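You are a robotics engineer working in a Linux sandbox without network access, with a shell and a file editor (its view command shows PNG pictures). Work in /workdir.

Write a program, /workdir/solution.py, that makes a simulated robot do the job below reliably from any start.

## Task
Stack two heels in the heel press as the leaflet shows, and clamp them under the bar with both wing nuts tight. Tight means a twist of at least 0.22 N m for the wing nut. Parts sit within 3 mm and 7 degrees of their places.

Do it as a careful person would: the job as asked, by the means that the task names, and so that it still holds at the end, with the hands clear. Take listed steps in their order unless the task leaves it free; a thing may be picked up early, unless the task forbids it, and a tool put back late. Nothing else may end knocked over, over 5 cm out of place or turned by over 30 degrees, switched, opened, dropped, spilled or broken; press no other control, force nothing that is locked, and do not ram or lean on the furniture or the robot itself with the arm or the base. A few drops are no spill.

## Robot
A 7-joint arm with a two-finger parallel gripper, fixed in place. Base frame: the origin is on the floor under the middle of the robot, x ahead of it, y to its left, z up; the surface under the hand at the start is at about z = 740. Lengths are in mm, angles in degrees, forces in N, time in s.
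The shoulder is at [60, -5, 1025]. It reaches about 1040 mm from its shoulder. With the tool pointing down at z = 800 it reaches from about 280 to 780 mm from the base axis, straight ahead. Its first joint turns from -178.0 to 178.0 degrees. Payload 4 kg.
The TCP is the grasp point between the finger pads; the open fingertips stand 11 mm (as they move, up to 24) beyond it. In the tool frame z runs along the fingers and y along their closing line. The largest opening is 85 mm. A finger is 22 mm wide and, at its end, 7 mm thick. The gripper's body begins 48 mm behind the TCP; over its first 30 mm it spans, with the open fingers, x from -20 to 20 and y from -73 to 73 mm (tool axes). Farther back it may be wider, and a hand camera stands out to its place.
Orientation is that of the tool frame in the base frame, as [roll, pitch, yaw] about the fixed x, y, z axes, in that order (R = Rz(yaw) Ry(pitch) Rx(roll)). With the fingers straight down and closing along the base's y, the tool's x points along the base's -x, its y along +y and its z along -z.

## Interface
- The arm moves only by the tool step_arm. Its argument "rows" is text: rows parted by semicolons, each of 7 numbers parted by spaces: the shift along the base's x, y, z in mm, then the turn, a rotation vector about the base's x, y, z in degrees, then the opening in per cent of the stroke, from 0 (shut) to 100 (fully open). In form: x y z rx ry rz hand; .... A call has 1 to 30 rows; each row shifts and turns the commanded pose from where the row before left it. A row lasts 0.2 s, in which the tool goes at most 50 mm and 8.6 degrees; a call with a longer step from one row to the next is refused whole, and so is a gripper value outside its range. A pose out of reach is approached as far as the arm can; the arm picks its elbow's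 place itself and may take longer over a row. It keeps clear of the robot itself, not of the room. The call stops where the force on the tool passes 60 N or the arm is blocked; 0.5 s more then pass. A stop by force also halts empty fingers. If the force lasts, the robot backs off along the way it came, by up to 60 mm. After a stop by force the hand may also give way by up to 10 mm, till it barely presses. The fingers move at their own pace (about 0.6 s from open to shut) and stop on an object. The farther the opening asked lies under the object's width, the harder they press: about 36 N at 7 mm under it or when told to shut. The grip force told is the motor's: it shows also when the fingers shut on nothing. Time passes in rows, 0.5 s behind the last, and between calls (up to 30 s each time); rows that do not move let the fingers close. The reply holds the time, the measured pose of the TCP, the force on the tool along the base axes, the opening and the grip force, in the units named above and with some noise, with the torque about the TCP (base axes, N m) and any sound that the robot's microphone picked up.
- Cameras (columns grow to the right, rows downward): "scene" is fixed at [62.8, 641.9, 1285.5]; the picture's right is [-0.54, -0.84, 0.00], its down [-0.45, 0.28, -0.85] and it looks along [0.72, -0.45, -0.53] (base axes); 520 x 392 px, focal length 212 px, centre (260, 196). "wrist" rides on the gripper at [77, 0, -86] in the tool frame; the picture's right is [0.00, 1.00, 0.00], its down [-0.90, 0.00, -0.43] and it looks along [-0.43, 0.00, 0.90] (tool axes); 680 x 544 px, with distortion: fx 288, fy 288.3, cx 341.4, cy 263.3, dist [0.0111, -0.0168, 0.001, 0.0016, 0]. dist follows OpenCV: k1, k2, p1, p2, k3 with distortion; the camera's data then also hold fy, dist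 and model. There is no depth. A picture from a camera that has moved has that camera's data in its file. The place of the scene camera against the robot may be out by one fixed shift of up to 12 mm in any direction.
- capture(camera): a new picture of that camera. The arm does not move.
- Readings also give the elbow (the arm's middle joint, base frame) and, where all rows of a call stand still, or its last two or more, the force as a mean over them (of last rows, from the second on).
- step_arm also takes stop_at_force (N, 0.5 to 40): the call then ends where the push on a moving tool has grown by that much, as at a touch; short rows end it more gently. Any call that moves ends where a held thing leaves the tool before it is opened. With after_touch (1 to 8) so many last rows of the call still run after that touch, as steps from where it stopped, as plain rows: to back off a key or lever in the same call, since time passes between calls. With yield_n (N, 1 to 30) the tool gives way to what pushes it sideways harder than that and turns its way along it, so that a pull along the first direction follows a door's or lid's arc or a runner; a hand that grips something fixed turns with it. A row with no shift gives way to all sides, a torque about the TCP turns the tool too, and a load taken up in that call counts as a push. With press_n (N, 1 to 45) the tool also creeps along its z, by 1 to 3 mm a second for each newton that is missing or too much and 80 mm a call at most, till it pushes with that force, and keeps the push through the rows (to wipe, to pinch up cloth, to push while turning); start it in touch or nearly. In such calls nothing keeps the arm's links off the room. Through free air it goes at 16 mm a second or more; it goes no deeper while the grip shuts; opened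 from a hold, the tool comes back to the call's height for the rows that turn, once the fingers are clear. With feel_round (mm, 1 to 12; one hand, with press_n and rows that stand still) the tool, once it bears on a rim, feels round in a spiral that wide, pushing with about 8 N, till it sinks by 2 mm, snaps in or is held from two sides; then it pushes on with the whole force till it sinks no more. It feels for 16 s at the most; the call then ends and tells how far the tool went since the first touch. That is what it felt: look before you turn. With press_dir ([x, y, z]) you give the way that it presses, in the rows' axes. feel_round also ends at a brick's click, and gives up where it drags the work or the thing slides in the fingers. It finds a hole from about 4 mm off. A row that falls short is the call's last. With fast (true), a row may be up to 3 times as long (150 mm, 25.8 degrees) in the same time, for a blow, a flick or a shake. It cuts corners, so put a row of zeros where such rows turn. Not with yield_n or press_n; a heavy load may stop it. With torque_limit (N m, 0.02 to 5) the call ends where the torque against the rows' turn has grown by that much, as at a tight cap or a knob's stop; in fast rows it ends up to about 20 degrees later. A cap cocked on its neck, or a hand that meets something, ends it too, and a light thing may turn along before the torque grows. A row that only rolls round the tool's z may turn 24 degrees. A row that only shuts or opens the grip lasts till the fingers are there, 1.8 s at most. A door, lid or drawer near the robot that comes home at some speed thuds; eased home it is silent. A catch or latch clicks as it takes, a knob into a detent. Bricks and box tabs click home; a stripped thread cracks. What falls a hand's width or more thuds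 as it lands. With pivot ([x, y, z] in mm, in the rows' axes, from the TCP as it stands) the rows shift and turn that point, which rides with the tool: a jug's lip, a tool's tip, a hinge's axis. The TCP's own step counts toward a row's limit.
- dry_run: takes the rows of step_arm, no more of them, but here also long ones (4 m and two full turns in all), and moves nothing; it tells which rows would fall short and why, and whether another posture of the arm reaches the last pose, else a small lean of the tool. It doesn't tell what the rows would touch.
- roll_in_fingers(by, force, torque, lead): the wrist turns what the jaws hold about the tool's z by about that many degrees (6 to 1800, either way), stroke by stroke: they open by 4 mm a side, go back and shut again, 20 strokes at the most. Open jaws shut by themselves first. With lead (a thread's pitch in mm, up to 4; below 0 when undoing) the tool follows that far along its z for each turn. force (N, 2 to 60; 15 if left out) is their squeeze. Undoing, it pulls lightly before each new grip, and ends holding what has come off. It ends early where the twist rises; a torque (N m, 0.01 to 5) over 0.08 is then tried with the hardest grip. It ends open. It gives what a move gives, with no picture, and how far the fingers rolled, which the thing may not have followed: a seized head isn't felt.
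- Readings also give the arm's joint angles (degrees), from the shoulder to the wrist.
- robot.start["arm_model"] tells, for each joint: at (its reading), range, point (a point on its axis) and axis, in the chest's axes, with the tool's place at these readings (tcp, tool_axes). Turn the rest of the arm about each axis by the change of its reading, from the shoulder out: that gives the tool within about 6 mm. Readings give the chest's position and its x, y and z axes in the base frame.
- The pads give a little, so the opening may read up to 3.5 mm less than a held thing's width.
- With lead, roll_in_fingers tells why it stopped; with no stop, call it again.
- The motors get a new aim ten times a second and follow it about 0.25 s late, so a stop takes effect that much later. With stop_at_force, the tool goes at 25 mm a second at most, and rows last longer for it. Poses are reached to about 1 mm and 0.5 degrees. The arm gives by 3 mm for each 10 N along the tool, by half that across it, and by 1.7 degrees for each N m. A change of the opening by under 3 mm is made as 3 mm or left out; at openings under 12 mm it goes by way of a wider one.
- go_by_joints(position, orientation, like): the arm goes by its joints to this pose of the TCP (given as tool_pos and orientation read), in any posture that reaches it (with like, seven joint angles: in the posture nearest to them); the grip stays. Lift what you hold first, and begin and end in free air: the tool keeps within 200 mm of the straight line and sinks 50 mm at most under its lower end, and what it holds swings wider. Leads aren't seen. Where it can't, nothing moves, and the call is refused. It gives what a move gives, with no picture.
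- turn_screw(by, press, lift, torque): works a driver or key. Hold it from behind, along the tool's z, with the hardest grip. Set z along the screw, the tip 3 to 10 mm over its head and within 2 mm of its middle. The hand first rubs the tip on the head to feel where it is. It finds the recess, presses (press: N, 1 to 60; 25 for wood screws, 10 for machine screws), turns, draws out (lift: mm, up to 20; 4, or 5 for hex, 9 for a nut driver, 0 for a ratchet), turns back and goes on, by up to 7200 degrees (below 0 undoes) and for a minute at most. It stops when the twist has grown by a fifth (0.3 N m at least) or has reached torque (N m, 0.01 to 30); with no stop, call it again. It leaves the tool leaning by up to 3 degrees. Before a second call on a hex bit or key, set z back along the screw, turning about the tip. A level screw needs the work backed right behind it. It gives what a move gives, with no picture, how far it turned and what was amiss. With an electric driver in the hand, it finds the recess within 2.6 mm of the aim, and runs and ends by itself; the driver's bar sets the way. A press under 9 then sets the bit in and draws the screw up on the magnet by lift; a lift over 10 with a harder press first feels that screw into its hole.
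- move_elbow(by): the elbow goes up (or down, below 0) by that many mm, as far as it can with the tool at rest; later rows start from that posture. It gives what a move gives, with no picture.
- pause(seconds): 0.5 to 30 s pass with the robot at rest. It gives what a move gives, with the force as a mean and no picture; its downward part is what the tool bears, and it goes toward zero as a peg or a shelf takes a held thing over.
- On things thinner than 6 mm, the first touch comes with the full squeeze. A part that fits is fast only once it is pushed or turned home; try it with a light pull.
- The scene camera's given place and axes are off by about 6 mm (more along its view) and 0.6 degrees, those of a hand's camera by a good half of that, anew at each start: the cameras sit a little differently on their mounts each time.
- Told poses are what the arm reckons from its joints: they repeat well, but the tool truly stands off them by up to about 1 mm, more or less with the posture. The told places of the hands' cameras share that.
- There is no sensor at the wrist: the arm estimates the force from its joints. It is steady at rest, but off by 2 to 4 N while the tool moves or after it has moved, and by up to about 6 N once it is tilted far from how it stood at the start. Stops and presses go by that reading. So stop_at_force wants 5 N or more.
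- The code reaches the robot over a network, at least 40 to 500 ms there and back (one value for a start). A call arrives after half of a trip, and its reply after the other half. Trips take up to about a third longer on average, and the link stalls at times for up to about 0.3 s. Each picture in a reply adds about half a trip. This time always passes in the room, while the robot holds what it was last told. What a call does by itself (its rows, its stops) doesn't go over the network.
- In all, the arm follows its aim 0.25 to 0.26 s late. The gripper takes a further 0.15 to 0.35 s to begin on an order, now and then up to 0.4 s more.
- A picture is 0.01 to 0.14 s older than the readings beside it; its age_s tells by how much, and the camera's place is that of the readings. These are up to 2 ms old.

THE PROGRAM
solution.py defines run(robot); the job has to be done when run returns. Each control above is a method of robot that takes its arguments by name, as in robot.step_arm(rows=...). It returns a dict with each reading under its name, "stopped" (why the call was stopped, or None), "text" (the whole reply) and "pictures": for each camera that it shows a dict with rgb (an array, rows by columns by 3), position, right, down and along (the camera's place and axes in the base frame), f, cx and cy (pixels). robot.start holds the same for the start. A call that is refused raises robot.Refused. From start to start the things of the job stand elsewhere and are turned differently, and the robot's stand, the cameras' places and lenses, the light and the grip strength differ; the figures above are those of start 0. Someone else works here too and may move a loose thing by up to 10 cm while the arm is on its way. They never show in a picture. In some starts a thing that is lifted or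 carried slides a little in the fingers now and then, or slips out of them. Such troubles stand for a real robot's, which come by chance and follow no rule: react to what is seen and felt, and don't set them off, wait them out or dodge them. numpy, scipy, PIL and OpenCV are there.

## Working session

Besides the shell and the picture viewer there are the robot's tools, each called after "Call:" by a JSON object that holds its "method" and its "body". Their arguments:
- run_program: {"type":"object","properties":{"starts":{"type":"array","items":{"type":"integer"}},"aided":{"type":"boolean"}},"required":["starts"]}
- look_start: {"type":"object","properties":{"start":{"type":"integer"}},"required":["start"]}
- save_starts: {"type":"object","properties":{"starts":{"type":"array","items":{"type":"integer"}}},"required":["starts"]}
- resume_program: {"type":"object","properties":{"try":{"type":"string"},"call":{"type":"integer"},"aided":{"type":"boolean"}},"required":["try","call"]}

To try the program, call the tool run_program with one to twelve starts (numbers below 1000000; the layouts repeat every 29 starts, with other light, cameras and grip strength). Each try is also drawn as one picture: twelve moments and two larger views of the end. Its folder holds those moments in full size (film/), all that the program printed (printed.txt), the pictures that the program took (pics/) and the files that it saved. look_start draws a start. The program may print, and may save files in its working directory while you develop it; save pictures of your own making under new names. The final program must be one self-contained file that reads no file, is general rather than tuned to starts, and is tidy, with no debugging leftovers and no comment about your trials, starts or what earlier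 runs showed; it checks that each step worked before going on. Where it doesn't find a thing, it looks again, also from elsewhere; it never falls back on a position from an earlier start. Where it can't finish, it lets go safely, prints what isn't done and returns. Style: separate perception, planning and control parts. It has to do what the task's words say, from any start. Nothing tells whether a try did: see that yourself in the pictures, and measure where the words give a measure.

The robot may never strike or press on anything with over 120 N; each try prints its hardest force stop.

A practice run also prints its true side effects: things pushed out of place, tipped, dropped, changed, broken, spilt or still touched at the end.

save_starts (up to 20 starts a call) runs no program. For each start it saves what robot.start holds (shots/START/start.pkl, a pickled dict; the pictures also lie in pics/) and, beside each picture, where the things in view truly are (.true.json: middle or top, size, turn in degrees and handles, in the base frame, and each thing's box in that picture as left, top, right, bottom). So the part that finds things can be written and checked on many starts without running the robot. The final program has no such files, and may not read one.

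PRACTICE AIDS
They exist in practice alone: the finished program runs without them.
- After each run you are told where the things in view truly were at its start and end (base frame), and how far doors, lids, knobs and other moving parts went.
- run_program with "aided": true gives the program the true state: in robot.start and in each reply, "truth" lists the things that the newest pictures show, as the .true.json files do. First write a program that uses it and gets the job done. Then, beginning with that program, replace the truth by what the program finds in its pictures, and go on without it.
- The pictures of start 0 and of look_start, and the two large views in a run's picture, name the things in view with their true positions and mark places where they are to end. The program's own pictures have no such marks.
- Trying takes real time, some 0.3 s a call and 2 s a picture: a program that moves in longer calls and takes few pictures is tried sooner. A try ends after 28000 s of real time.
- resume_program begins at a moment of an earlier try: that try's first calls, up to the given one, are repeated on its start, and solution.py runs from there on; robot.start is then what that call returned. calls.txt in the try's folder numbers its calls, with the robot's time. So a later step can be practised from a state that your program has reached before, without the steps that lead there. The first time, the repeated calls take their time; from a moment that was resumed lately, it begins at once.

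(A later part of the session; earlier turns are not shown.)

```bash
cd /workdir; cat src/p2*.py
```

```text
# ======================================================================================
# Planning
# ======================================================================================

UPPER_ARM, FOREARM, WRIST_TO_TCP = 420.8, 314.4, 309.5
ROAMING_Z = 1080.0


def arm_demands(tool):
    """What a tool pose asks of the arm with its elbow up: stretch, angles of joints 1, 2 and 4, wrist bend and twist."""
    wrist = apply(tool, (0, 0, -WRIST_TO_TCP)) - SHOULDER
    span = np.linalg.norm(wrist)
    q1 = np.degrees(np.arctan2(wrist[1], wrist[0]))
    q4 = np.arccos(np.clip((span ** 2 - UPPER_ARM ** 2 - FOREARM ** 2) / (2 * UPPER_ARM * FOREARM), -1, 1))
    q2 = np.degrees(np.arccos(wrist[2] / span) - np.arcsin(np.clip(FOREARM * np.sin(q4) / span, -1, 1)))
    forearm = (turn(z=q1) @ turn(y=q2 + np.degrees(q4)))[:3, 2]
    bend = np.degrees(np.arccos(np.clip(forearm @ tool[:3, 2], -1, 1)))
    return span, q1, q2, np.degrees(q4), bend, wrap(yaw_of(tool @ DOWN) - q1)


def reachable(tool, slack=0.0):
    span, *_, bend, twist = arm_demands(tool)
    return 295 - slack < span < UPPER_ARM + FOREARM - 14 + slack and bend < 102 + slack and abs(twist) < 150 + slack


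def strain(tool):
    """How far a pose is from the arm's easiest: about 1 for a quarter turn of the wrist."""
    span, *_, bend, twist = arm_demands(tool)
    return (twist / 90) ** 2 + (max(0, bend - 60) / 30) ** 2 + (max(0, span - 680) / 40) ** 2


def posture(tool):
    """Joint angles, with the elbow up, for a pose in which the fingers point about downward."""
    _, q1, q2, q4, bend, twist = arm_demands(tool)
    return [q1, q2, 0.0, q4, 0.0, bend, twist]


def between(start, goal, stride=35.0, swing=7.5, laps=0):
    """Poses along a straight line, the last being the goal; laps adds whole turns about the vertical."""
    yaw = wrap(yaw_of(goal) - yaw_of(start)) + 360 * laps
    lean = difference(start, turn(z=-yaw) @ goal)[3:]
    count = max(1, int(np.ceil(max(distance(start, goal) / stride, (abs(yaw) + np.linalg.norm(lean)) / swing))))
    poses = []
    for share in np.arange(1, count + 1) / count:
        pose = turn(z=share * yaw) @ turn(*(share * lean)) @ start
        pose[:3, 3] = (1 - share) * start[:3, 3] + share * goal[:3, 3]
        poses.append(pose)
    return poses


def azimuth(point):
    return float(np.degrees(np.arctan2(point[1] - SHOULDER[1], point[0] - SHOULDER[0])))


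def overlook(point, heading=None):
    """A high pose in reach from which the camera looks down on a place on the bench."""
    outward = azimuth(point)
    heading = outward if heading is None else heading
    for back in range(0, 900, 15):
        pose = level(point[0], point[1], 0, outward) @ shift(x=-back)
        pose = tool_pose(apply(level(*pose[:3, 3], heading), (-70, 0, ROAMING_Z)), heading, 18)
        if reachable(pose):
            return pose
    return tool_pose(apply(level(*SHOULDER[:2], 0, outward), (450, 0, ROAMING_Z)), outward, 18)


def surface_points(outline, low, high, spacing):
    """Points on the walls and the top of an upright prism."""
    rim = along_polygon(outline, spacing)[0]
    walls = [rim + (0, 0, z) for z in np.linspace(low, high, int((high - low) / spacing) + 2)]
    middle = rim.mean(0)
    return np.concatenate(walls + [middle + share * (rim - middle) + (0, 0, high) for share in (0.1, 0.3, 0.5, 0.7, 0.85)])


def press_points():
    posts = [((STUD_X, y, 0), 4.0, STUD_HEIGHT) for y in STUD_PLACES]
    posts += [((0, y + hole, 0), 2.0, PIN_HEIGHT) for y in HEEL_PLACES for hole in PIN_HOLES]
    return np.concatenate([surface_points(PLATE, -PLATE_HEIGHT, 0, 6.0)]
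                          + [circle(foot, radius, 6)[0] + (0, 0, z) for foot, radius, height in posts
                             for z in np.linspace(0, height, 12)])


def leaflet_points():
    half, depth, height = LEAFLET
    along, across = (grid.ravel() for grid in np.meshgrid(np.linspace(0, 2, 39), np.linspace(-half, half, 29)))
    return np.c_[along * depth, across, height * (1 - abs(along - 1))]


class Scene:
    """What is known of the bench: the press, the leaflet, the parts, and points that the bench is known to bear."""

    def __init__(self, press, leaflet):
        self.press, self.leaflet = press, leaflet
        self.floor = press[2, 3] - PLATE_HEIGHT
        self.travel_z = press[2, 3] + STUD_HEIGHT + 45
        self.loose, self.placed = [], []
        self.footing = apply(press, np.c_[PLATE, np.zeros(4)])[:, :2]
        self.fixed = [(apply(press, press_points()), 0.0)]
        if leaflet is not None:
            self.fixed.append((apply(leaflet, leaflet_points()), 8.0))

    def add(self, part):
        self.loose.append(part)
        self.footing = np.r_[self.footing, [part.middle[:2]]]

    def missing(self):
        """The kinds of which not all parts are accounted for."""
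        known = [part.kind for part in self.loose + self.placed]
        return [kind for kind in KINDS if known.count(kind) < sum(step[0] is kind for step in STEPS)]

    def open_to_view(self, eye, point):
        """Whether a point is on the job's stretch of the bench, and neither the leaflet nor the press is in the way."""
        x, y, _ = apply(inverse(self.press), point)
        ray = point + np.linspace(0, 1, 80)[:, None] * (eye - point)
        hidden = (np.abs(apply(inverse(self.press), ray)) < (*PLATE[1], 30)).all(1)
        if self.leaflet is not None:
            depth, across, z = apply(inverse(self.leaflet), ray).T
            hidden |= (abs(across) < LEAFLET[0]) & (z < LEAFLET[2] * (1 - abs(depth / LEAFLET[1] - 1)))
        return abs(y) < 570 and abs(x) < 380 and not hidden.any()

    def fences(self):
        """Other people's things may stand to the left and right of the job's; the hand keeps out of there."""
        across = apply(inverse(self.press), np.c_[self.footing, np.zeros(len(self.footing))])[:, 1]
        grid = np.meshgrid(np.arange(-300, 301, 15), (min(across.min(), -400) - 100, max(across.max(), 400) + 100),
                           np.arange(0, 181, 15))
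        return apply(self.press, np.stack(grid, -1).reshape(-1, 3))

    def obstacles(self, without=()):
        """Points on things, each with the room to leave around it."""
        groups = self.fixed + [(self.fences(), 8.0)]
        groups += [(apply(part.pose, part.kind.hull), 0.0) for part in self.loose + self.placed if part not in without]
        return np.concatenate([np.c_[points, np.full(len(points), room)] for points, room in groups])

    def place_of(self, kind, side):
        """Where a part is to end, on the left (0) or the right (1) of the press."""
        if kind in LAYERS:
            return self.press @ shift(0, HEEL_PLACES[side], sum(layer.thickness for layer in LAYERS[:LAYERS.index(kind)]))
        top = sum(layer.thickness for layer in LAYERS)
        return self.press @ (shift(STUD_X, 0, top) if kind is BAR else shift(STUD_X, STUD_PLACES[side], STUD_HEIGHT))


def clearance(tool, opening, obstacles, floor):
    """The least gap between the hand and things, less the room due; only the fingers' ends may come close."""
    boxes = hand_boxes(round(opening))
    room = np.where(boxes[:, 1, 2] > fingertip_z(round(opening)) - 10, 0.0, 4.0)
    drop = np.minimum(boxes[:, 0] * tool[2, :3], boxes[:, 1] * tool[2, :3]).sum(1)
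    least = (tool[2, 3] + drop - floor - room)[room > 0].min()
    local = apply(inverse(tool), obstacles[:, :3])
    near = (np.abs(local[:, 0] - 25) < 115) & (np.abs(local[:, 1]) < 130) & (local[:, 2] < 60)
    if near.any():
        gaps = np.maximum(boxes[:, 0] - local[near, None], local[near, None] - boxes[:, 1]).clip(0)
        least = min(least, (np.linalg.norm(gaps, axis=2) - room - obstacles[near, 3:]).min())
    return least


@dataclass
class Grip:
    """The tool's pose for taking a part, the pads' gap on it and the opening to come down with."""
    part: Part
    pinch: Pinch
    tilt: float
    tool: np.ndarray
    opening: float = STROKE

    @property
    def held(self):
        return inverse(self.tool) @ self.part.pose


def grip_on(part, pinch, tilt, floor):
    """The grip whose pads cover a pinch, with their lowest corner just off the floor."""
    point = apply(part.pose, pinch.point)
    lowest = 0.7 if part.lying else 6.0 if part.kind is NUT else 1.7
    inset = max(5.0, 11 - abs(tilt) / 5)
    sine, cosine = np.sin(np.radians(abs(tilt))), np.cos(np.radians(tilt))
    depth = (point[2] - floor - lowest - inset * sine) / cosine
    tool = tool_pose(point, yaw_of(part.pose) + pinch.yaw, tilt)
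    return Grip(part, pinch, tilt, tool @ shift(np.sign(tilt) * (11 - inset), 0, depth - fingertip_z(pinch.width)))


def room_at(scene, obstacles, tool, width):
    """The widest useful opening with which the hand can come down to a pose, and the gap left; or None."""
    if not (reachable(tool) and reachable(at_height(tool, scene.travel_z))):
        return None
    best = None
    for play in (7.0, 4.5, 2.5):
        wide = min(width + 2 * play, STROKE)
        gap = min(clearance(raised(tool, up), opening, obstacles, scene.floor)
                  for up, opening in ((0, wide), (0, width), (12, wide), (40, wide)))
        if gap > 1.2 and (best is None or min(gap, play) > best[1]):
            best = wide, min(gap, play)
        if gap > play:
            break
    return best


STANDING_TILT = 60.0


def onward_grips(scene, part):
    """Grips with which a part can go straight to the press; for a lying nut, those that can stand it up."""
    if part.lying:
        return [grip_on(part, pinch, STANDING_TILT, scene.floor) for pinch in NUT.pinches
                if pinch.fits_press and part.pose[:2, 2] @ level(0, 0, 0, yaw_of(part.pose) + pinch.yaw)[:2, 0] < 0]
    return [grip_on(part, pinch, tilt, scene.floor) for pinch in part.kind.pinches if pinch.fits_press
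            for tilt in ((0,) if part.kind is NUT else (0, 10))]


def shifting_grips(scene, part):
    """All grips with which a part can be moved to another place on the bench."""
    pinches = part.kind.pinches + (NUT.lying_pinches if part.lying else [])
    return [grip_on(part, pinch, tilt, scene.floor) for pinch in pinches for tilt in (0, 15, -15, 25, -25, 35, 45)]


def best_grip(scene, grips, without=()):
    """Of some grips on one part, the most upright one that has room; or None."""
    best, best_score = None, -np.inf
    obstacles = scene.obstacles([grips[0].part, *without])
    for grip in grips:
        room = room_at(scene, obstacles, grip.tool, grip.pinch.width)
        if room is not None and reachable(hover_for(scene, grip.tool)):
            score = room[1] - abs(grip.tilt) / 7 - strain(grip.tool) - grip.pinch.doubt
            if score > best_score:
                best, best_score, grip.opening = grip, score, room[0]
    return best


def free_spots(scene, part):
    """Points on the bench among the job's things, the roomiest and handiest first, with the room around each."""
    x, y = (grid.ravel() for grid in np.meshgrid(np.arange(-260, 161, 20), np.arange(-440, 441, 20)))
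    spots = apply(at_height(scene.press, scene.floor), np.c_[x, y, 0 * x])
    footing = cv2.convexHull(scene.footing.astype(np.float32))
    inside = np.array([cv2.pointPolygonTest(footing, spot, True) for spot in spots[:, :2].tolist()])
    room = cKDTree(scene.obstacles([part])[:, :2]).query(spots[:, :2])[0]
    reach = np.linalg.norm(spots[:, :2] - SHOULDER[:2], axis=1)
    usable = (inside > 0) & (room > 40) & (reach > 360) & (reach < 690)
    score = np.minimum(room, 80) + np.minimum(inside, 40) - abs(reach - 520) / 8
    score -= np.linalg.norm(spots - part.middle, axis=1) / 25
    return spots[usable][np.argsort(-score[usable])]


def plan_set_down(scene, part, held, width, rest, avoid=()):
    """Where to set a held part down, resting in a given way, so that it can go on from there.

    Returns the part's pose and the opening for letting go, or None.
    """
    obstacles = scene.obstacles([part])
    tree = cKDTree(obstacles[:, :2])
    for spot in free_spots(scene, part)[:150]:
        if any(np.linalg.norm(spot[:2] - point[:2]) < 110 for point in avoid):
            continue
        options = []
        for yaw in azimuth(spot) + np.arange(0, 360, 30):
            there = Part(part.kind, resting(part.kind, rest, spot, yaw, scene.floor))
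            tool = there.pose @ inverse(held)
            if not reachable(tool) or tree.query(apply(there.pose, part.kind.hull)[:, :2])[0].min() < 15:
                continue
            room = room_at(scene, obstacles, tool, width)
            onward = room and room[1] > 4 and best_grip(scene, onward_grips(scene, there), [part])
            if onward and onward.opening > onward.pinch.width + 8 and onward.tilt in (0, STANDING_TILT):
                options.append((strain(tool) + strain(onward.tool), there.pose, room[0]))
        if options:
            return min(options, key=lambda option: option[0])[1:]
    return None


def hover_for(scene, tool):
    """A pose at travel height from which the camera has a clear view of what a grip aims at."""
    return at_height(tool @ shift(z=-110), scene.travel_z)


def plan_route(scene, start, goal, opening, load=None):
    """Poses that lead at travel height to above a goal, clear of things and within the joints' ranges.

    The load holds points of what is carried, in the tool frame.
    """
    obstacles = scene.obstacles()
    obstacles = obstacles[obstacles[:, 2] > scene.floor + 30]
    tree = cKDTree(obstacles[:, :3])
    first, last = (at_height(pose, max(pose[2, 3], scene.travel_z)) for pose in (start, goal))

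    def passable(poses):
        if not all(reachable(pose, slack=10) for pose in poses):
            return False
        return all(clearance(pose, opening, obstacles, scene.floor) > 0
                   and (load is None or tree.query(apply(pose, load))[0].min() > 6) for pose in poses[1::2])

    def eased(pose, inward, upright):
        point = pose[:3, 3] - apply(turn(z=azimuth(pose[:3, 3])), (inward, 0, 0))
        return tool_pose(point, yaw_of(pose @ DOWN)) if upright else shift(*(point - pose[:3, 3])) @ pose

    # Turning while tilted would flip the wrist, so the hand straightens up for the way.
    tilted = min(slant_of(first), slant_of(last)) < 163 and np.linalg.norm(difference(first, last)[3:]) > 20
    ways = sorted(itertools.product((0, 60, 130, 200), (0, 60, 130, 200), (1,) if tilted else (0, 1)), key=sum)
    for (ins, outs, upright), bulge, laps in itertools.product(ways, (False, True), (0, 1, -1)):
        a, b = eased(first, ins, upright), eased(last, outs, upright)
        middle = between(a, b, laps=laps)
        if bulge:
            middle = [on_arc(pose, a, b, (index + 1) / len(middle)) for index, pose in enumerate(middle)]
        poses = between(first, a) + middle + between(b, last)
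        if passable(poses):
            return between(start, first) + poses
    return None


def on_arc(pose, start, goal, share):
    """A pose of a straight way, pushed out so that its distance from the shoulder changes evenly."""
    radii = [np.linalg.norm(each[:2, 3] - SHOULDER[:2]) for each in (pose, start, goal)]
    outward = (1 - share) * radii[1] + share * radii[2] - radii[0]
    return shift(*apply(turn(z=azimuth(pose[:3, 3])), (outward, 0, 0))) @ pose


def about_stud(pose, stud, angle):
    """A pose after it has followed a nut down its stud's thread by an angle."""
    return shift(*stud[:2, 3], -LEAD * angle / 360) @ turn(z=-angle) @ shift(*-stud[:2, 3]) @ pose


def wound_up(tool, stud):
    """Of the two ways to hold a wing nut, the one that leaves the wrist more travel for screwing down."""
    other = shift(*stud[:2, 3]) @ turn(z=180) @ shift(*-stud[:2, 3]) @ tool
    return max((tool, other), key=lambda pose: wrap(arm_demands(pose)[5] + 45))


def level_rest(part, floor):
    """The way in which a part rested when it was last on the bench."""
    return inverse(level(*part.pose[:2, 3], floor, yaw_of(part.pose))) @ part.pose if part.lying else np.eye(4)


def grip_to_make_room(scene, parts):
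    """A grip for moving one of some parts to a handier place, or else a neighbour that is in their way."""
    for part in parts:
        grip = best_grip(scene, shifting_grips(scene, part))
        if grip is not None:
            return grip
    for part, other in sorted(itertools.product(parts, scene.loose), key=lambda pair: distance(pair[0].pose, pair[1].pose)):
        if other is not part and distance(part.pose, other.pose) < 170:
            grip = best_grip(scene, shifting_grips(scene, other))
            if grip is not None:
                return grip
    return None
```

```bash
cd /workdir; cat src/p3*.py src/p4*.py
```

```text
# ======================================================================================
# Control
# ======================================================================================

class Arm:
    """Moves the tool through poses, works the fingers and takes pictures."""

    def __init__(self, robot):
        self.robot = robot
        self.mount = np.eye(4)
        self._read(robot.start)
        self.tool_from_camera = inverse(told_camera(robot.start["pictures"]["wrist"])) @ self.pose
        self.asked = min(self.opening, STROKE)
        self._lose_aim()

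    def _read(self, reply):
        self.reply = reply
        self.pose = shift(*reply["tool_pos"])
        self.pose[:3, :3] = Rotation.from_euler("xyz", reply["orientation"], degrees=True).as_matrix()
        self.opening = float(reply["gripper_width"])
        self.joints = np.array(reply["joint angles"], float)
        self.force = np.array(reply["wrist_force"], float)

    def _lose_aim(self):
        """The commanded pose is not told; after a stop it is estimated anew from where the tool rests."""
        self.aim, self.landings = self.pose.copy(), 1

    def _send(self, poses, **options):
        """One call of step_arm; returns why it stopped, or None. The robot takes shifts in tenths of a mm."""
        rows = []
        for pose in poses:
            row = difference(self.aim, pose)
            row = np.r_[row[:3].round(1), row[3:].round(2)]
            self.aim = stepped(self.aim, row)
            rows.append(" ".join(f"{value:.2f}" for value in (*row, np.clip(100 * self.asked / STROKE, 0, 100))))
        self._read(self.robot.step_arm(rows=";".join(rows), **options))
        if self.reply["stopped"]:
            self._lose_aim()
        return self.reply["stopped"]

    def travel(self, poses):
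        """Go through poses in free air and come to rest."""
        poses = poses + poses[-1:] * 2
        for first in range(0, len(poses), 30):
            stopped = self._send(poses[first:first + 30])
            error = difference(self.aim, self.pose)
            if stopped or np.linalg.norm(error[:3]) > 6 or np.linalg.norm(error[3:]) > 3:
                self._lose_aim()
                raise Trouble(f"the arm did not get through ({stopped or 'it fell short'})")
        self.landings += 1
        self.aim = stepped(self.aim, error / min(self.landings, 12))

    def move(self, goal, stride=35.0):
        self.travel(between(self.aim, goal, stride))

    def feel(self, goal, force, stride=2.5):
        """Go slowly straight to a pose, ending early at a touch; returns how far short the tool stayed."""
        poses = between(self.aim, goal, stride)
        for first in range(0, len(poses), 30):
            if self._send(poses[first:first + 30], stop_at_force=force):
                break
        return self.pose[2, 3] - goal[2, 3]

    def work_fingers(self, opening):
        if abs(opening - self.asked) > 0.5:
            self.asked = opening
            self._send([self.aim])

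    def twist(self, poses, torque):
        """Turn through poses until the torque has grown by an amount; returns whether it did."""
        return any(self._send(poses[first:first + 30], torque_limit=torque) for first in range(0, len(poses), 30))

    def lean(self, by):
        """Shift the commanded pose up or down while the tool is held fast, so that it pulls or pushes."""
        self._send([raised(self.aim, by)] * 3)

    def raise_elbow(self):
        self._read(self.robot.move_elbow(by=400))
        self._lose_aim()

    @property
    def holds_something(self):
        return self.opening > self.asked + 3.5

    @property
    def wrist_flipped(self):
        return self.joints[5] < 0 and slant_of(self.pose) > 160

    def swing_to(self, goal):
        """Go by joints, high above the bench, into the posture with the elbow up."""
        angles = Rotation.from_matrix(goal[:3, :3]).as_euler("xyz", degrees=True)
        self._read(self.robot.go_by_joints(position=goal[:3, 3].tolist(), orientation=angles.tolist(),
                                           like=[float(q) for q in posture(goal)]))
        self._lose_aim()

    def look(self):
        picture = self.robot.capture(camera="wrist")["pictures"]["wrist"]
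        return View(picture, told_camera(picture) @ self.tool_from_camera, self.opening, self.mount)


# ======================================================================================
# The job
# ======================================================================================

# Places to look down on, about the press.
OVERVIEW = ((0, 330), (0, -330), (110, 0))
SEARCH = ((-130, -120), (-130, 120), (120, 250), (-120, 450), (120, -250), (-120, -450), (-60, 0))

# Tool poses for calibrating the camera: x, y and z about the press, heading and tilt.
CALIBRATION = ((-60, 0, 200, 0, 0), (-60, 0, 110, 0, 0), (-70, 0, 130, 0, 25),
               (-25, 30, 150, -80, 0), (-25, -30, 150, 80, 0), (-30, 0, 130, 135, 0))


@dataclass
class Load:
    """A part in the fingers: where it is pinched, and its pose in the tool frame."""
    part: Part
    pinch: Pinch
    held: np.ndarray

    def tool_for(self, pose):
        return pose @ inverse(self.held)


class Job:
    """Finds the things, brings each part to its place and checks it there."""

    def __init__(self, robot):
        self.robot, self.arm = robot, Arm(robot)
        self.scene = self.load = None
        self.nuts = []

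    # ---- Looking around ----

    def find_press(self):
        """Look where the first picture shows something like the press, then all along the bench."""
        arm = self.arm
        first = View(self.robot.start["pictures"]["wrist"], arm.pose, arm.opening, arm.mount)
        places = [pose[:3, 3] for pose in plate_candidates(first)[:2]]
        places += [apply(level(*SHOULDER[:2], 0, angle), (560, 0, 0)) for angle in (0, 35, -35, 70, -70)]
        arm.move(at_height(arm.aim, max(arm.aim[2, 3], ROAMING_Z + 30)))
        for place in places:
            arm.swing_to(overlook(place))
            view = arm.look()
            for guess in plate_candidates(view)[:3]:
                fit = fit_press(view, guess)
                if fit.support > 0.55 and fit.seen > 0.7:
                    return fit.pose, view
        raise Trouble("the heel press was not found")

    def get_bearings(self):
        """Find the press, the leaflet and the parts, and calibrate the camera on the press."""
        arm = self.arm
        press, view = self.find_press()
        views, close = [view], []
        for x, y in OVERVIEW:
            arm.move(overlook(apply(press, (x, y, 0)), yaw_of(press)), 45)
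            views.append(arm.look())
        for x, y, z, heading, tilt in CALIBRATION:
            arm.move(tool_pose(apply(press, (x, y, z)), yaw_of(press) + heading, tilt), 45)
            close.append(arm.look())
        arm.mount, press = calibrate(close, press)
        for view in views + close:
            view.remount(arm.mount)
        self.scene = Scene(press, find_leaflet(views, press))
        for view in views + close:
            self.note_parts(view)
        self.search(())

    def note_parts(self, view):
        """Add the missing parts that a view shows."""
        scene = self.scene

        def allowed(point):
            return scene.open_to_view(view.eye, point) and all(
                np.linalg.norm(point - part.middle) > 18 for part in scene.loose)

        colours = {kind.colour for kind in scene.missing()}
        for part in find_parts(view, [kind for kind in KINDS if kind.colour in colours], allowed, scene.floor):
            if part.kind in scene.missing():
                scene.add(part)

    def check_parts(self, view):
        """Forget the loose parts that a view should show but does not."""
        for part in list(self.scene.loose):
            steep = np.linalg.norm(part.middle[:2] - view.eye[:2]) < view.eye[2] - part.middle[2]
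            if steep and view.sees(apply(part.pose, part.kind.hull)).all():
                fit = fit_resting(view, part)
                part.pose = fit.pose
                if fit.support < 0.55:
                    self.scene.loose.remove(part)

    def search(self, points):
        """Look down on some points, then on one place after another until all parts are accounted for."""
        scene = self.scene
        places = [apply(scene.press, (x, y, 0)) for x, y in OVERVIEW + SEARCH]
        for index, place in enumerate([*points, *places]):
            if index >= len(points) and not scene.missing():
                return
            self.go_over(overlook(place))
            view = self.arm.look()
            self.check_parts(view)
            self.note_parts(view)

    # ---- Handling parts ----

    def go_over(self, goal):
        """Travel to above a tool pose."""
        arm, load = self.arm, self.load
        carried = None if load is None else apply(load.held, load.part.kind.hull)
        route = plan_route(self.scene, arm.aim, goal, arm.opening, carried)
        if route is None:
            raise Trouble("no clear way was found for the hand")
        arm.travel(route)

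    def rise(self):
        arm = self.arm
        if arm.aim[2, 3] < self.scene.travel_z - 5:
            first = between(arm.aim, raised(arm.aim, 5), 2.5)
            arm.travel(first + between(first[-1], at_height(arm.aim, self.scene.travel_z), 20))

    def take(self, grip):
        """Look closely at a part, grip it and lift it."""
        arm, scene, part = self.arm, self.scene, grip.part
        arm.work_fingers(grip.opening)
        self.go_over(hover_for(scene, grip.tool))
        fit = fit_resting(arm.look(), part)
        if fit.support < 0.65:
            scene.loose.remove(part)
            raise Trouble(f"the {part.kind.name} is not where it was seen")
        part.pose = fit.pose
        tool = grip_on(part, grip.pinch, grip.tilt, scene.floor).tool
        self.go_over(tool)
        arm.move(raised(tool, 20))
        if arm.feel(tool, 8) > 2.5:
            raise Trouble(f"the fingers met something beside the {part.kind.name}")
        arm.work_fingers(grip.pinch.width - 9)
        if not -5 < arm.opening - grip.pinch.width < 3:
            raise Trouble(f"the fingers did not shut on the {part.kind.name} as they should")
        held = inverse(arm.pose) @ part.pose
        self.load = Load(part, grip.pinch, shift(y=-apply(held, grip.pinch.point)[1]) @ held)
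        scene.loose.remove(part)
        self.rise()

    def see_load(self):
        load, view = self.load, self.arm.look()
        fit = fit_held(view, load.part.kind, view.tool @ load.held, load.pinch)
        if fit.support < 0.55:
            raise Trouble(f"the {load.part.kind.name} was not made out in the fingers")
        load.held = inverse(view.tool) @ fit.pose

    def let_go(self, opening):
        """Open the fingers and draw them up; returns the part that they held."""
        part, arm = self.load.part, self.arm
        part.pose, self.load = arm.pose @ self.load.held, None
        arm.work_fingers(opening)
        self.rise()
        return part

    def set_down(self, rest):
        """Set the held part down at a free spot of the bench, resting in a given way."""
        arm, scene, load = self.arm, self.scene, self.load
        taken = []
        for _ in range(3):
            plan = plan_set_down(scene, load.part, load.held, load.pinch.width, rest, taken)
            if plan is None:
                break
            pose, opening = plan
            tool = load.tool_for(pose)
            self.go_over(tool)
            arm.move(raised(tool, 22))
            if arm.feel(raised(tool, -6), 6, 1.5) - 6 < 6:
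                scene.add(self.let_go(opening))
                return
            taken.append(pose[:3, 3])
            self.rise()
        raise Trouble(f"no free spot was found for the {load.part.kind.name}")

    def seat(self, place):
        """Lower the held part over the pins or studs into its place, and check it there."""
        arm, scene, load = self.arm, self.scene, self.load
        kind = load.part.kind
        if kind is BAR:
            place = min((place, place @ turn(z=180)), key=lambda pose: strain(load.tool_for(pose)))
        entry = scene.press[2, 3] + (STUD_HEIGHT if kind is BAR else PIN_HEIGHT) - place[2, 3]
        for _ in range(3):
            self.go_over(load.tool_for(place))
            self.see_load()
            tool = load.tool_for(place)
            arm.move(raised(tool, entry + 5))
            if arm.feel(raised(tool, -6), 10, 2.0) - 6 < 2.3:
                break
            self.rise()
        else:
            raise Trouble(f"the {kind.name} did not go down into its place")
        part = self.let_go(load.pinch.width + 10)
        part.pose = place
        scene.placed.append(part)
        fit = fit_stacked(arm.look(), part)

    # ---- The wing nuts ----

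    def start_nut(self, stud):
        """Set the held nut on a stud, give it half a turn and try it with a light pull."""
        arm, load = self.arm, self.load
        place = min((stud @ turn(z=yaw) for yaw in range(0, 360, 5)),
                    key=lambda pose: abs(arm_demands(load.tool_for(pose))[5] - 90))
        for _ in range(3):
            self.go_over(load.tool_for(place))
            self.see_load()
            tool = load.tool_for(place)
            arm.move(raised(tool, 5))
            arm.feel(raised(tool, -8), 6, 0.7)
            arm.lean(-3.5)
            arm.twist([about_stud(arm.aim, stud, angle) for angle in np.linspace(7.5, 180, 24)], 0.45)
            height = arm.pose[2, 3]
            arm.lean(6.5)
            if arm.pose[2, 3] - height < 1.0:
                arm.lean(height - arm.aim[2, 3])
                self.nuts.append(Screwing(load.part, stud, arm.pose.copy()))
                load.part.pose, self.load = arm.pose @ load.held, None
                self.scene.placed.append(load.part)
                arm.work_fingers(NUT.SPAN + 12)
                return
            self.rise()
        raise Trouble("the wing nut did not catch on its stud")

    def turn_nut(self, nut, angle, torque, pace=6.0):
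        """Screw a nut down by up to an angle, or till the torque grows by an amount; returns whether it did."""
        arm = self.arm
        tool = wound_up(nut.tool, nut.stud)
        lead_in = about_stud(tool, nut.stud, -5)
        if distance(arm.aim, tool) > 10:
            self.rise()
            self.go_over(lead_in)
            arm.move(raised(lead_in, 20))
            if arm.feel(lead_in, 8) > 2.5:
                raise Trouble("the fingers met something beside a wing nut")
            arm.move(tool)
        else:
            twist = arm_demands(lead_in)[5] - arm_demands(arm.aim)[5]
            arm.travel(between(arm.aim, lead_in, laps=round((twist - wrap(twist)) / 360)) + [tool])
        arm.work_fingers(NUT.SPAN - 9)
        if not -5 < arm.opening - NUT.SPAN < 3:
            raise Trouble("the fingers did not shut on a wing nut as they should")
        start = arm.pose.copy()
        resisted = arm.twist([about_stud(tool, nut.stud, each) for each in np.linspace(pace, angle, int(angle / pace))], torque)
        turned = (yaw_of(start) - yaw_of(arm.pose) + 90) % 360 - 90
        nut.tool, nut.turned = about_stud(tool, nut.stud, turned), nut.turned + turned
        arm.work_fingers(NUT.SPAN + 12)
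        return resisted

    # ---- The steps ----

    def advance(self, kind, side):
        """Bring a part of a kind one move nearer to its place; returns whether it is there."""
        scene = self.scene
        parts = [part for part in scene.loose if part.kind is kind]
        if not parts:
            raise Trouble(f"no {kind.name} was found")
        for part in sorted(parts, key=lambda part: part.lying):
            grip = best_grip(scene, onward_grips(scene, part))
            if grip is not None:
                self.take(grip)
                if part.lying:
                    self.see_load()
                    self.set_down(NUT.UPRIGHT)
                    return False
                (self.start_nut if kind is NUT else self.seat)(scene.place_of(kind, side))
                return True
        grip = grip_to_make_room(scene, parts)
        if grip is None:
            raise Trouble(f"the fingers have no room at the {kind.name}")
        rest = level_rest(grip.part, scene.floor)
        self.take(grip)
        self.set_down(rest)
        return False

    def recover(self):
        """Get clear, put down what is still held, and look again where the trouble was."""
        arm, scene = self.arm, self.scene
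        place = arm.pose[:3, 3].copy()
        if self.load is not None and not arm.holds_something:
            self.load = None
        if self.load is None:
            arm.work_fingers(min(STROKE, max(arm.asked, arm.opening + 8)))
        self.rise()
        if self.load is not None:
            self.set_down(level_rest(self.load.part, scene.floor))
        self.search([place])

    def bring(self, kind, side):
        troubles = 0
        while troubles < 6:
            try:
                if self.advance(kind, side):
                    return
                troubles += 0.5
            except Trouble as trouble:
                print(f"Trying again: {trouble}.")
                troubles += 1
                self.recover()
        raise Trouble(f"the {kind.name} could not be put in its place")

    def tighten(self):
        for nut in reversed(self.nuts):
            for _ in range(6):
                self.turn_nut(nut, 180, 0.45)

    def do(self):
        self.get_bearings()
        for kind, side in STEPS:
            self.bring(kind, side)
        self.tighten()


@dataclass
class Screwing:
    """A nut on its stud: the tool's pose for holding it, and how far it has been screwed down."""
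    part: Part
    stud: np.ndarray
    tool: np.ndarray
    turned: float = 0.0


def run(robot):
    Job(robot).do()
```

```bash
cd /workdir; cat dev/hooks.py dev/build.sh dev/h.py; cat runs/021_start1/log.txt | tail -90; ls runs/021_start0/state | sort -n | tail
```

```text
# ---- dev hooks ----
import pickle,time,traceback,os
np.set_printoptions(precision=2,suppress=True,linewidth=200)
JL=open('joints.txt','w'); LOG=open('log.txt','w'); CALLS=[0]; T0=time.time()
def log(*a): print('[%d]'%CALLS[0],*a,file=LOG,flush=True)
class Proxy:
    def __init__(s,r): s.r=r; s.start=r.start; s.Refused=r.Refused
    def __getattr__(s,n):
        f=getattr(s.r,n)
        def g(**k):
            CALLS[0]+=1; rep=f(**k)
            if n!='capture': print(CALLS[0],n,rep['tool_pos'],rep['orientation'],rep['joint angles'],rep['elbow'],file=JL,flush=True)
            if n=='capture': LASTPIC[0]=rep['pictures'][k['camera']]
            elif rep.get('stopped') or k.get('stop_at_force') or k.get('torque_limit') or k.get('press_n'):
                log('  ',' '.join('%s=%s'%(a[:6],b) for a,b in k.items() if a!='rows'),'pos',rep['tool_pos'],'F',rep['wrist_force'],'T',rep['ft_torque'],'w',rep['gripper_width'],(rep.get('stopped') or '').replace('the force on the tool changed by as much as was asked','touch').split('; the commanded')[0][:120])
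            for line in rep.get('text','').split('\n'):
                if 'sound' in line or 'heard' in line: log('   SOUND',line)
            return rep
        return g
LASTPIC=[None]
def overlay(view,model,pose,name,half=None):
    e=model(apply(inverse(pose),view.eye)); P=apply(pose,e.points); px=view.project(P); vis=view.sees(P)
    c=(px.min(0)+px.max(0))/2; h=half or max(50,(px.max(0)-px.min(0)).max()/2+25); k=200/h
    M=np.array([[k,0,200-k*c[0]],[0,k,200-k*c[1]]])
    im=cv2.warpAffine((view.rgb*130).clip(0,255).astype(np.uint8)[...,::-1].copy(),M,(400,400),flags=cv2.INTER_CUBIC)
    for q,v in zip(px,vis): cv2.circle(im,tuple(np.round((k*(q-c)+200)*16).astype(int)),12,(0,255,0) if v else (255,0,255),-1,cv2.LINE_AA,4)
    os.makedirs('ov',exist_ok=True); cv2.imwrite('ov/%03d_%s.png'%(CALLS[0],name),im)
_look=Arm.look
def look(self):
    v=_look(self); v.saved=(LASTPIC[0],v.tool.copy(),self.opening,self.mount.copy()); return v
Arm.look=look
def keep(view,name,**k):
    os.makedirs('fits',exist_ok=True); pickle.dump(dict(view=view.saved,**k),open('fits/%03d_%s.pkl'%(CALLS[0],name),'wb'))
_fit_held=fit_held
def fit_held(view,kind,expected,pinch,*a):
    f=_fit_held(view,kind,expected,pinch,*a); T=inverse(view.tool)
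    log('held',kind.name,'sup %.2f seen %.2f'%(f.support,f.seen),'moved',difference(T@expected@shift(*pinch.point),T@f.pose@shift(*pinch.point)),'w',view.opening)
    overlay(view,kind.edges,f.pose,'held'); keep(view,'held',kind=kind.name,expected=expected,pinch=vars(pinch),pose=f.pose); return f
class _P(pickle.Pickler):
    def persistent_id(s,o): return o.name if any(o is k for k in KINDS) else None
    def reducer_override(s,o):
        if type(o).__name__ in ('Scene','Part','Load','Pinch','Screwing') : return (dict,(),None,None,iter([('__c',type(o).__name__)]+list(vars(o).items())))
        return NotImplemented
class _U(pickle.Unpickler):
    def persistent_load(s,n): return {k.name:k for k in KINDS}[n]
def _revive(o,memo):
    if isinstance(o,dict) and '__c' in o:
        if id(o) not in memo:
            c=globals()[o['__c']]; r=memo[id(o)]=c.__new__(c); r.__dict__.update({k:_revive(v,memo) for k,v in o.items() if k!='__c'})
        return memo[id(o)]
    if isinstance(o,dict): return {k:_revive(v,memo) for k,v in o.items()}
    if isinstance(o,list): return [_revive(v,memo) for v in o]
    return o
def dump_scene(job):
    os.makedirs('state',exist_ok=True)
    _P(open('state/%d.pkl'%CALLS[0],'wb')).dump(dict(job={k:v for k,v in vars(job).items() if k not in('robot','arm')},arm={k:v for k,v in vars(job.arm).items() if k not in('robot','reply')}))
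def load_scene(job,path):
    d=_revive(_U(open(path,'rb')).load(),{}); job.__dict__.update(d['job']); job.arm.__dict__.update(d['arm'])
    CALLS[0]=int(os.path.basename(path)[:-4])
def _wrap(name,before=None,after=None):
    f=getattr(Job,name)
    def g(self,*a,**k):
        if before: before(self,*a,**k)
        try: r=f(self,*a,**k)
        except Trouble as e: log('TROUBLE in',name,e); raise
        if after: after(self,r,*a,**k)
        return r
    setattr(Job,name,g)
_wrap('bring',lambda j,k,s:(log('=== bring',k.name,s,'clock',j.arm.reply['clock'],'real %.0f'%(time.time()-T0),'joints',j.arm.joints.round()),dump_scene(j)))
_wrap('take',lambda j,g:log('take',g.part.kind.name,g.part.middle,'tilt',g.tilt,'pinch',g.pinch.yaw,round(g.pinch.width,1),'open',round(g.opening,1)))
_wrap('search',lambda j,p:log('search',np.round(p),'missing',[k.name for k in j.scene.missing()]),lambda j,r,*a:log('parts',' '.join('%s%s'%(p.kind.name.split()[0],p.middle[:2].round().astype(int).tolist()) for p in j.scene.loose)))
_wrap('recover',lambda j:(log('RECOVER',j.arm.opening,j.arm.asked,j.load is not None),dump_scene(j)))
_wrap('set_down',lambda j,r:dump_scene(j),lambda j,r,*a:log('set down',j.scene.loose[-1].middle))
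_wrap('seat'); _wrap('start_nut',lambda j,r:dump_scene(j)); _wrap('tighten',lambda j:(log('=== tighten'),dump_scene(j)),lambda j,r:dump_scene(j))
_wrap('turn_nut',None,lambda j,r,n,*a,**k:log('turn',j.nuts.index(n) if 0 else [m is n for m in j.nuts].index(True),a,'turned %.0f'%n.turned,'z %.2f'%n.tool[2,3],r))
_fit_resting=fit_resting
def fit_resting(view,part):
    f=_fit_resting(view,part); kind=part.kind; who=traceback.extract_stack(limit=2)[0].name
    if who=='take' or (who=='check_parts' and f.support<0.7):
        log('rest',who,kind.name,'sup %.2f seen %.2f'%(f.support,f.seen),'moved',difference(part.pose@shift(*kind.middle),f.pose@shift(*kind.middle)))
        overlay(view,kind.edges,f.pose,'rest'); keep(view,'rest',kind=kind.name,expected=part.pose,pose=f.pose)
    return f
_fit_stacked=fit_stacked
def fit_stacked(view,part):
    f=_fit_stacked(view,part); kind=part.kind
    log('stacked',kind.name,'sup %.2f seen %.2f'%(f.support,f.seen),'moved',difference(part.pose,f.pose))
    overlay(view,kind.edges,f.pose,'stack'); keep(view,'stack',kind=kind.name,expected=part.pose,pose=f.pose); return f
_note=Job.note_parts
def note_parts(self,view):
    n=len(self.scene.loose); t=time.time(); _note(self,view); VIEWS.append(view.saved); pickle.dump(VIEWS,open('views.pkl','wb'))
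Job.note_parts=note_parts; VIEWS=[]
_run=run
def resumed(robot,path):
    robot=Proxy(robot); st=dict(robot.start); st['pictures']=pickle.load(open('/workdir/shots/0/start.pkl','rb'))['pictures']; robot.start=st
    job=Job(robot); load_scene(job,path); return job
def run(robot):
    try: _run(Proxy(robot))
    except Exception: log(traceback.format_exc()); print(traceback.format_exc()[-500:])
#!/bin/bash
cd /workdir; cat src/p*.py "$@" > solution.py; python3 -c "import ast;ast.parse(open('solution.py').read())"
import pickle,glob,json,time,sys
exec(''.join(open(f).read() for f in sorted(glob.glob('/workdir/src/p*.py'))))
np.set_printoptions(precision=2,suppress=True,linewidth=170)
def truth(i):
    t=json.load(open(f'/workdir/shots/{i}/pics/000_wrist.true.json'))['things']+json.load(open(f'/workdir/shots/{i}/pics/000_scene.true.json'))['things']
    return sorted(set((x['name'],tuple(x['centre']),x['yaw']) for x in t if any(k in x['name'] for k in ('heel','bar','nut'))))
def survey(i):
    log,P=pickle.load(open(f'/workdir/runs/006_start{i}/views.pkl','rb'))
    return [View(p,T,o,np.eye(4)) for p,T,o in log],P
def startview(i):
    d=pickle.load(open(f'/workdir/shots/{i}/start.pkl','rb'))
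    T=shift(*d['tool_pos']); T[:3,:3]=Rotation.from_euler('xyz',d['orientation'],degrees=True).as_matrix()
    return View(d['pictures']['wrist'],T,85,np.eye(4))
def show(rgb,g=130): return (rgb*g).clip(0,255).astype(np.uint8)[...,::-1].copy()
SV=[1,2,3,5,6,8,10,13]
KN={k.name:k for k in KINDS}
def loadfit(f):
    d=pickle.load(open(f,'rb')); d['v']=View(*d['view']); d['k']=KN[d['kind']]; return d
def crop(view,model,poses,size=500,half=None,gain=130,gamma=1.0):
    e=model(apply(inverse(poses[0]),view.eye)); px=view.project(apply(poses[0],e.points))
    c=(px.min(0)+px.max(0))/2; h=half or max(30,(px.max(0)-px.min(0)).max()/2+15); k=size/2/h
    M=np.array([[k,0,size/2-k*c[0]],[0,k,size/2-k*c[1]]])
    im=cv2.warpAffine(((view.rgb.clip(0)**gamma)*gain).clip(0,255).astype(np.uint8)[...,::-1].copy(),M,(size,size),flags=cv2.INTER_CUBIC)
    for pose,col in zip(poses,((0,255,0),(0,0,255),(255,255,0))):
        e=model(apply(inverse(pose),view.eye)); P=apply(pose,e.points)
        for q,v in zip(view.project(P),view.sees(P)):
            if v: cv2.circle(im,tuple(np.round((k*(q-c)+size/2)*16).astype(int)),14,col,-1,cv2.LINE_AA,4)
    return im
def sheetof(ims,cols,out='/tmp/m.png'):
    ims=list(ims)
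    while len(ims)%cols: ims.append(np.zeros_like(ims[0]))
    cv2.imwrite(out,np.vstack([np.hstack(ims[r:r+cols]) for r in range(0,len(ims),cols)]))
[231] rest take wing nut sup 0.63 seen 1.00 moved [  0.6   -2.03  -0.01 -18.09  -7.42  -5.44]
[231] TROUBLE in take the wing nut is not where it was seen
[231] RECOVER 56.4 56.0 False
[232] search [[177. 457. 863.]] missing ['wing nut']
[234] parts wing[364, 408] wing[285, 487]
[234] take wing nut [363.88 408.26 747.14] tilt 0 pinch 0 42.0 open 47.0
[237] rest take wing nut sup 0.93 seen 1.00 moved [ 0.16  0.17 -0.21  0.76  1.53 -3.3 ]
[240]    stop_a=8 pos [363.6, 407.1, 761.8] F [-0.1, -0.9, 0.9] T [0.15, 0.08, 0.2] w 47.1 
[245]    stop_a=6 pos [556.8, 160.8, 762.0] F [-1.2, -1.7, 2.6] T [0.31, -0.05, 0.05] w 41.5 stopped in row 19: touch
[247] set down [556.16 159.61 746.93]
[247] take wing nut [556.16 159.61 746.93] tilt 60.0 pinch 180 42.0 open 56.0
[250] rest take wing nut sup 0.90 seen 1.00 moved [ 3.03  2.23 -0.19  3.32 26.03  5.82]
[253]    stop_a=8 pos [557.5, 145.5, 759.8] F [-1.2, -0.5, 1.0] T [0.04, 0.31, -0.13] w 56.4 
[256] held wing nut sup 0.66 seen 0.88 moved [-0.91  0.39  0.01 -0.14 -0.35  0.99] w 40.9
[260]    stop_a=6 pos [558.1, 144.3, 765.0] F [-1.2, -0.4, 2.3] T [-0.03, 0.12, 0.03] w 40.9 stopped in row 18: touch
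[262] set down [555.59 159.82 750.3 ]
[262] take wing nut [555.59 159.82 750.3 ] tilt 0 pinch 0 42.0 open 56.0
[265] rest take wing nut sup 0.64 seen 1.00 moved [-0.01 -1.47 -0.15  0.01 -0.    5.01]
[265] TROUBLE in take the wing nut is not where it was seen
[265] RECOVER 56.4 56.0 False
[266] search [[556. 160. 863.]] missing ['wing nut']
[272] parts wing[285, 487] wing[554, 159]
[272] take wing nut [553.96 159.12 749.71] tilt 0 pinch 180 42.0 open 56.0
[275] rest take wing nut sup 0.67 seen 1.00 moved [ 1.46 -0.63 -0.14  0.01  0.   -2.36]
[278]    stop_a=8 pos [555.8, 158.6, 766.8] F [0.5, -0.4, 1.5] T [0.02, 0.14, -0.01] w 56.4 
[282] held wing nut sup 0.97 seen 0.85 moved [-1.13  0.01  1.19 -0.04  0.31 -0.01] w 41.5
[284]    stop_a=6 pos [439.8, 450.8, 844.3] F [-0.4, -0.1, 0.7] T [0.07, 0.13, 0.02] w 41.5 stopped in row 17: touch
[286]    torque=0.45 pos [440.6, 449.8, 843.5] F [-2.1, -3.2, 5.7] T [-0.1, -0.08, 0.06] w 41.5 
[289] === bring wing nut 1 clock 648.8 real 497 joints [ 46.  49.  -8.  70.   6.  62. -94.]
[289] take wing nut [285.09 486.69 747.14] tilt 0 pinch 180 42.0 open 56.0
[292] rest take wing nut sup 0.71 seen 1.00 moved [-0.14  0.15 -0.2  10.14  2.69 -0.39]
[295]    stop_a=8 pos [280.4, 486.3, 761.7] F [0.0, -0.4, 1.1] T [-0.01, 0.06, 0.02] w 57.4 
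[300]    stop_a=6 pos [303.3, 465.9, 765.9] F [-1.5, 1.2, 3.1] T [-0.29, 0.0, 0.09] w 40.9 stopped in row 16: touch
[302] set down [302.59 471.4  751.27]
[302] take wing nut [302.59 471.4  751.27] tilt 60.0 pinch 180 42.0 open 56.0
[304] rest take wing nut sup 0.53 seen 1.00 moved [  3.48  -2.91  -0.04   3.34  -2.07 -16.33]
[304] TROUBLE in take the wing nut is not where it was seen
[304] RECOVER 56.4 56.0 False
[305] search [[360. 385. 863.]] missing ['wing nut']
[307] parts wing[308, 469]
[307] take wing nut [308.28 469.07 747.15] tilt 60.0 pinch 180 42.0 open 51.0
[310] rest take wing nut sup 0.61 seen 1.00 moved [ 0.51 -0.02 -0.1  -1.19  5.77 -2.18]
[310] TROUBLE in take the wing nut is not where it was seen
[310] RECOVER 51.5 51.0 False
[311] search [[350. 367. 863.]] missing ['wing nut']
[313] parts wing[309, 469]
[313] take wing nut [308.68 469.03 747.19] tilt 60.0 pinch 180 42.0 open 56.0
[316] rest take wing nut sup 0.69 seen 1.00 moved [-0.21  0.84 -0.01 -3.98 28.19 12.93]
[319]    stop_a=8 pos [316.2, 455.8, 760.4] F [-1.5, -1.1, 0.6] T [0.04, 0.23, -0.33] w 56.4 
[322] held wing nut sup 0.72 seen 0.87 moved [-0.45  0.4  -0.13 -0.07  0.24  3.93] w 41.5
[325]    stop_a=6 pos [290.6, 484.6, 764.5] F [0.2, -0.3, 1.7] T [0.02, -0.12, 0.29] w 41.5 stopped in row 19: touch
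[327] set down [302.34 472.56 751.7 ]
[327] take wing nut [302.34 472.56 751.7 ] tilt 0 pinch 180 42.0 open 56.0
[329] rest take wing nut sup 0.47 seen 1.00 moved [-3.91  0.37 -0.09 -0.01 -0.02  5.05]
[329] TROUBLE in take the wing nut is not where it was seen
[329] RECOVER 56.4 56.0 False
[330] search [[302. 472. 863.]] missing ['wing nut']
[334] parts wing[297, 474]
[334] take wing nut [297.26 474.42 749.7 ] tilt 0 pinch 180 42.0 open 56.0
[337] rest take wing nut sup 0.70 seen 1.00 moved [ 0.23  0.52 -0.18 -0.    0.    0.27]
[340]    stop_a=8 pos [297.6, 475.3, 766.5] F [-0.6, -0.7, 2.5] T [0.04, 0.02, 0.05] w 56.4 
[344] held wing nut sup 1.00 seen 0.85 moved [-1.48  0.03  0.65  0.01  0.23 -0.11] w 41.5
[346]    stop_a=6 pos [592.2, 298.1, 844.5] F [-0.6, -0.1, 2.5] T [-0.09, -0.08, 0.16] w 41.5 stopped in row 19: touch
[348]    torque=0.45 pos [593.3, 296.5, 843.6] F [0.5, -0.6, 5.0] T [-0.18, 0.23, 0.09] w 41.5 
[351] === tighten
[354]    torque=0.45 pos [593.6, 295.6, 843.0] F [3.7, 0.7, 0.0] T [-0.37, 0.25, 0.08] w 41.5 
[355] turn 1 (180, 0.45) turned 181 z 842.97 False
[358]    torque=0.45 pos [593.3, 296.6, 842.2] F [-1.2, 0.5, 1.2] T [-0.12, 0.01, 0.15] w 41.5 
[359] turn 1 (180, 0.45) turned 361 z 842.35 False
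[362]    torque=0.45 pos [593.4, 296.5, 842.0] F [-0.7, 1.4, 0.3] T [-0.19, 0.05, 0.15] w 41.5 
[363] turn 1 (180, 0.45) turned 541 z 841.72 False
[366]    torque=0.45 pos [593.3, 296.5, 841.1] F [-0.5, 0.9, 0.6] T [-0.14, 0.0, 0.01] w 41.5 
[367] turn 1 (180, 0.45) turned 720 z 841.10 False
[370]    torque=0.45 pos [593.3, 296.2, 840.3] F [2.5, 0.1, 1.7] T [-0.42, 0.07, 0.07] w 41.5 
[371] turn 1 (180, 0.45) turned 901 z 840.47 False
[374]    torque=0.45 pos [593.4, 296.1, 839.9] F [-0.4, 0.0, 0.9] T [-0.26, -0.18, 0.11] w 41.5 
[375] turn 1 (180, 0.45) turned 1081 z 839.85 False
[380]    stop_a=8 pos [439.7, 451.8, 843.2] F [-0.7, 0.2, 1.9] T [-0.03, 0.01, 0.09] w 54.2 
[383]    torque=0.45 pos [440.8, 450.0, 843.5] F [-0.4, -0.1, 1.8] T [0.08, 0.04, 0.11] w 41.5 
[384] turn 0 (180, 0.45) turned 180 z 842.98 False
[387]    torque=0.45 pos [440.7, 450.1, 841.9] F [-0.1, 0.9, 1.3] T [-0.21, 0.08, 0.15] w 41.5 
[388] turn 0 (180, 0.45) turned 360 z 842.35 False
[391]    torque=0.45 pos [441.0, 449.7, 842.1] F [1.6, -0.1, 1.2] T [-0.17, -0.14, 0.18] w 41.5 
[392] turn 0 (180, 0.45) turned 540 z 841.72 False
[395]    torque=0.45 pos [441.1, 449.6, 841.5] F [2.4, 0.4, 1.7] T [-0.28, 0.17, 0.12] w 41.5 
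[396] turn 0 (180, 0.45) turned 721 z 841.10 False
[399]    torque=0.45 pos [440.6, 449.8, 840.9] F [0.7, 1.4, 1.0] T [-0.3, 0.21, 0.15] w 41.5 
[400] turn 0 (180, 0.45) turned 901 z 840.47 False
[403]    torque=0.45 pos [441.0, 449.7, 839.8] F [-0.5, -0.8, 0.1] T [-0.03, -0.25, 0.1] w 41.5 
[404] turn 0 (180, 0.45) turned 1081 z 839.85 False
195.pkl
210.pkl
219.pkl
231.pkl
240.pkl
248.pkl
262.pkl
274.pkl
283.pkl
336.pkl
```

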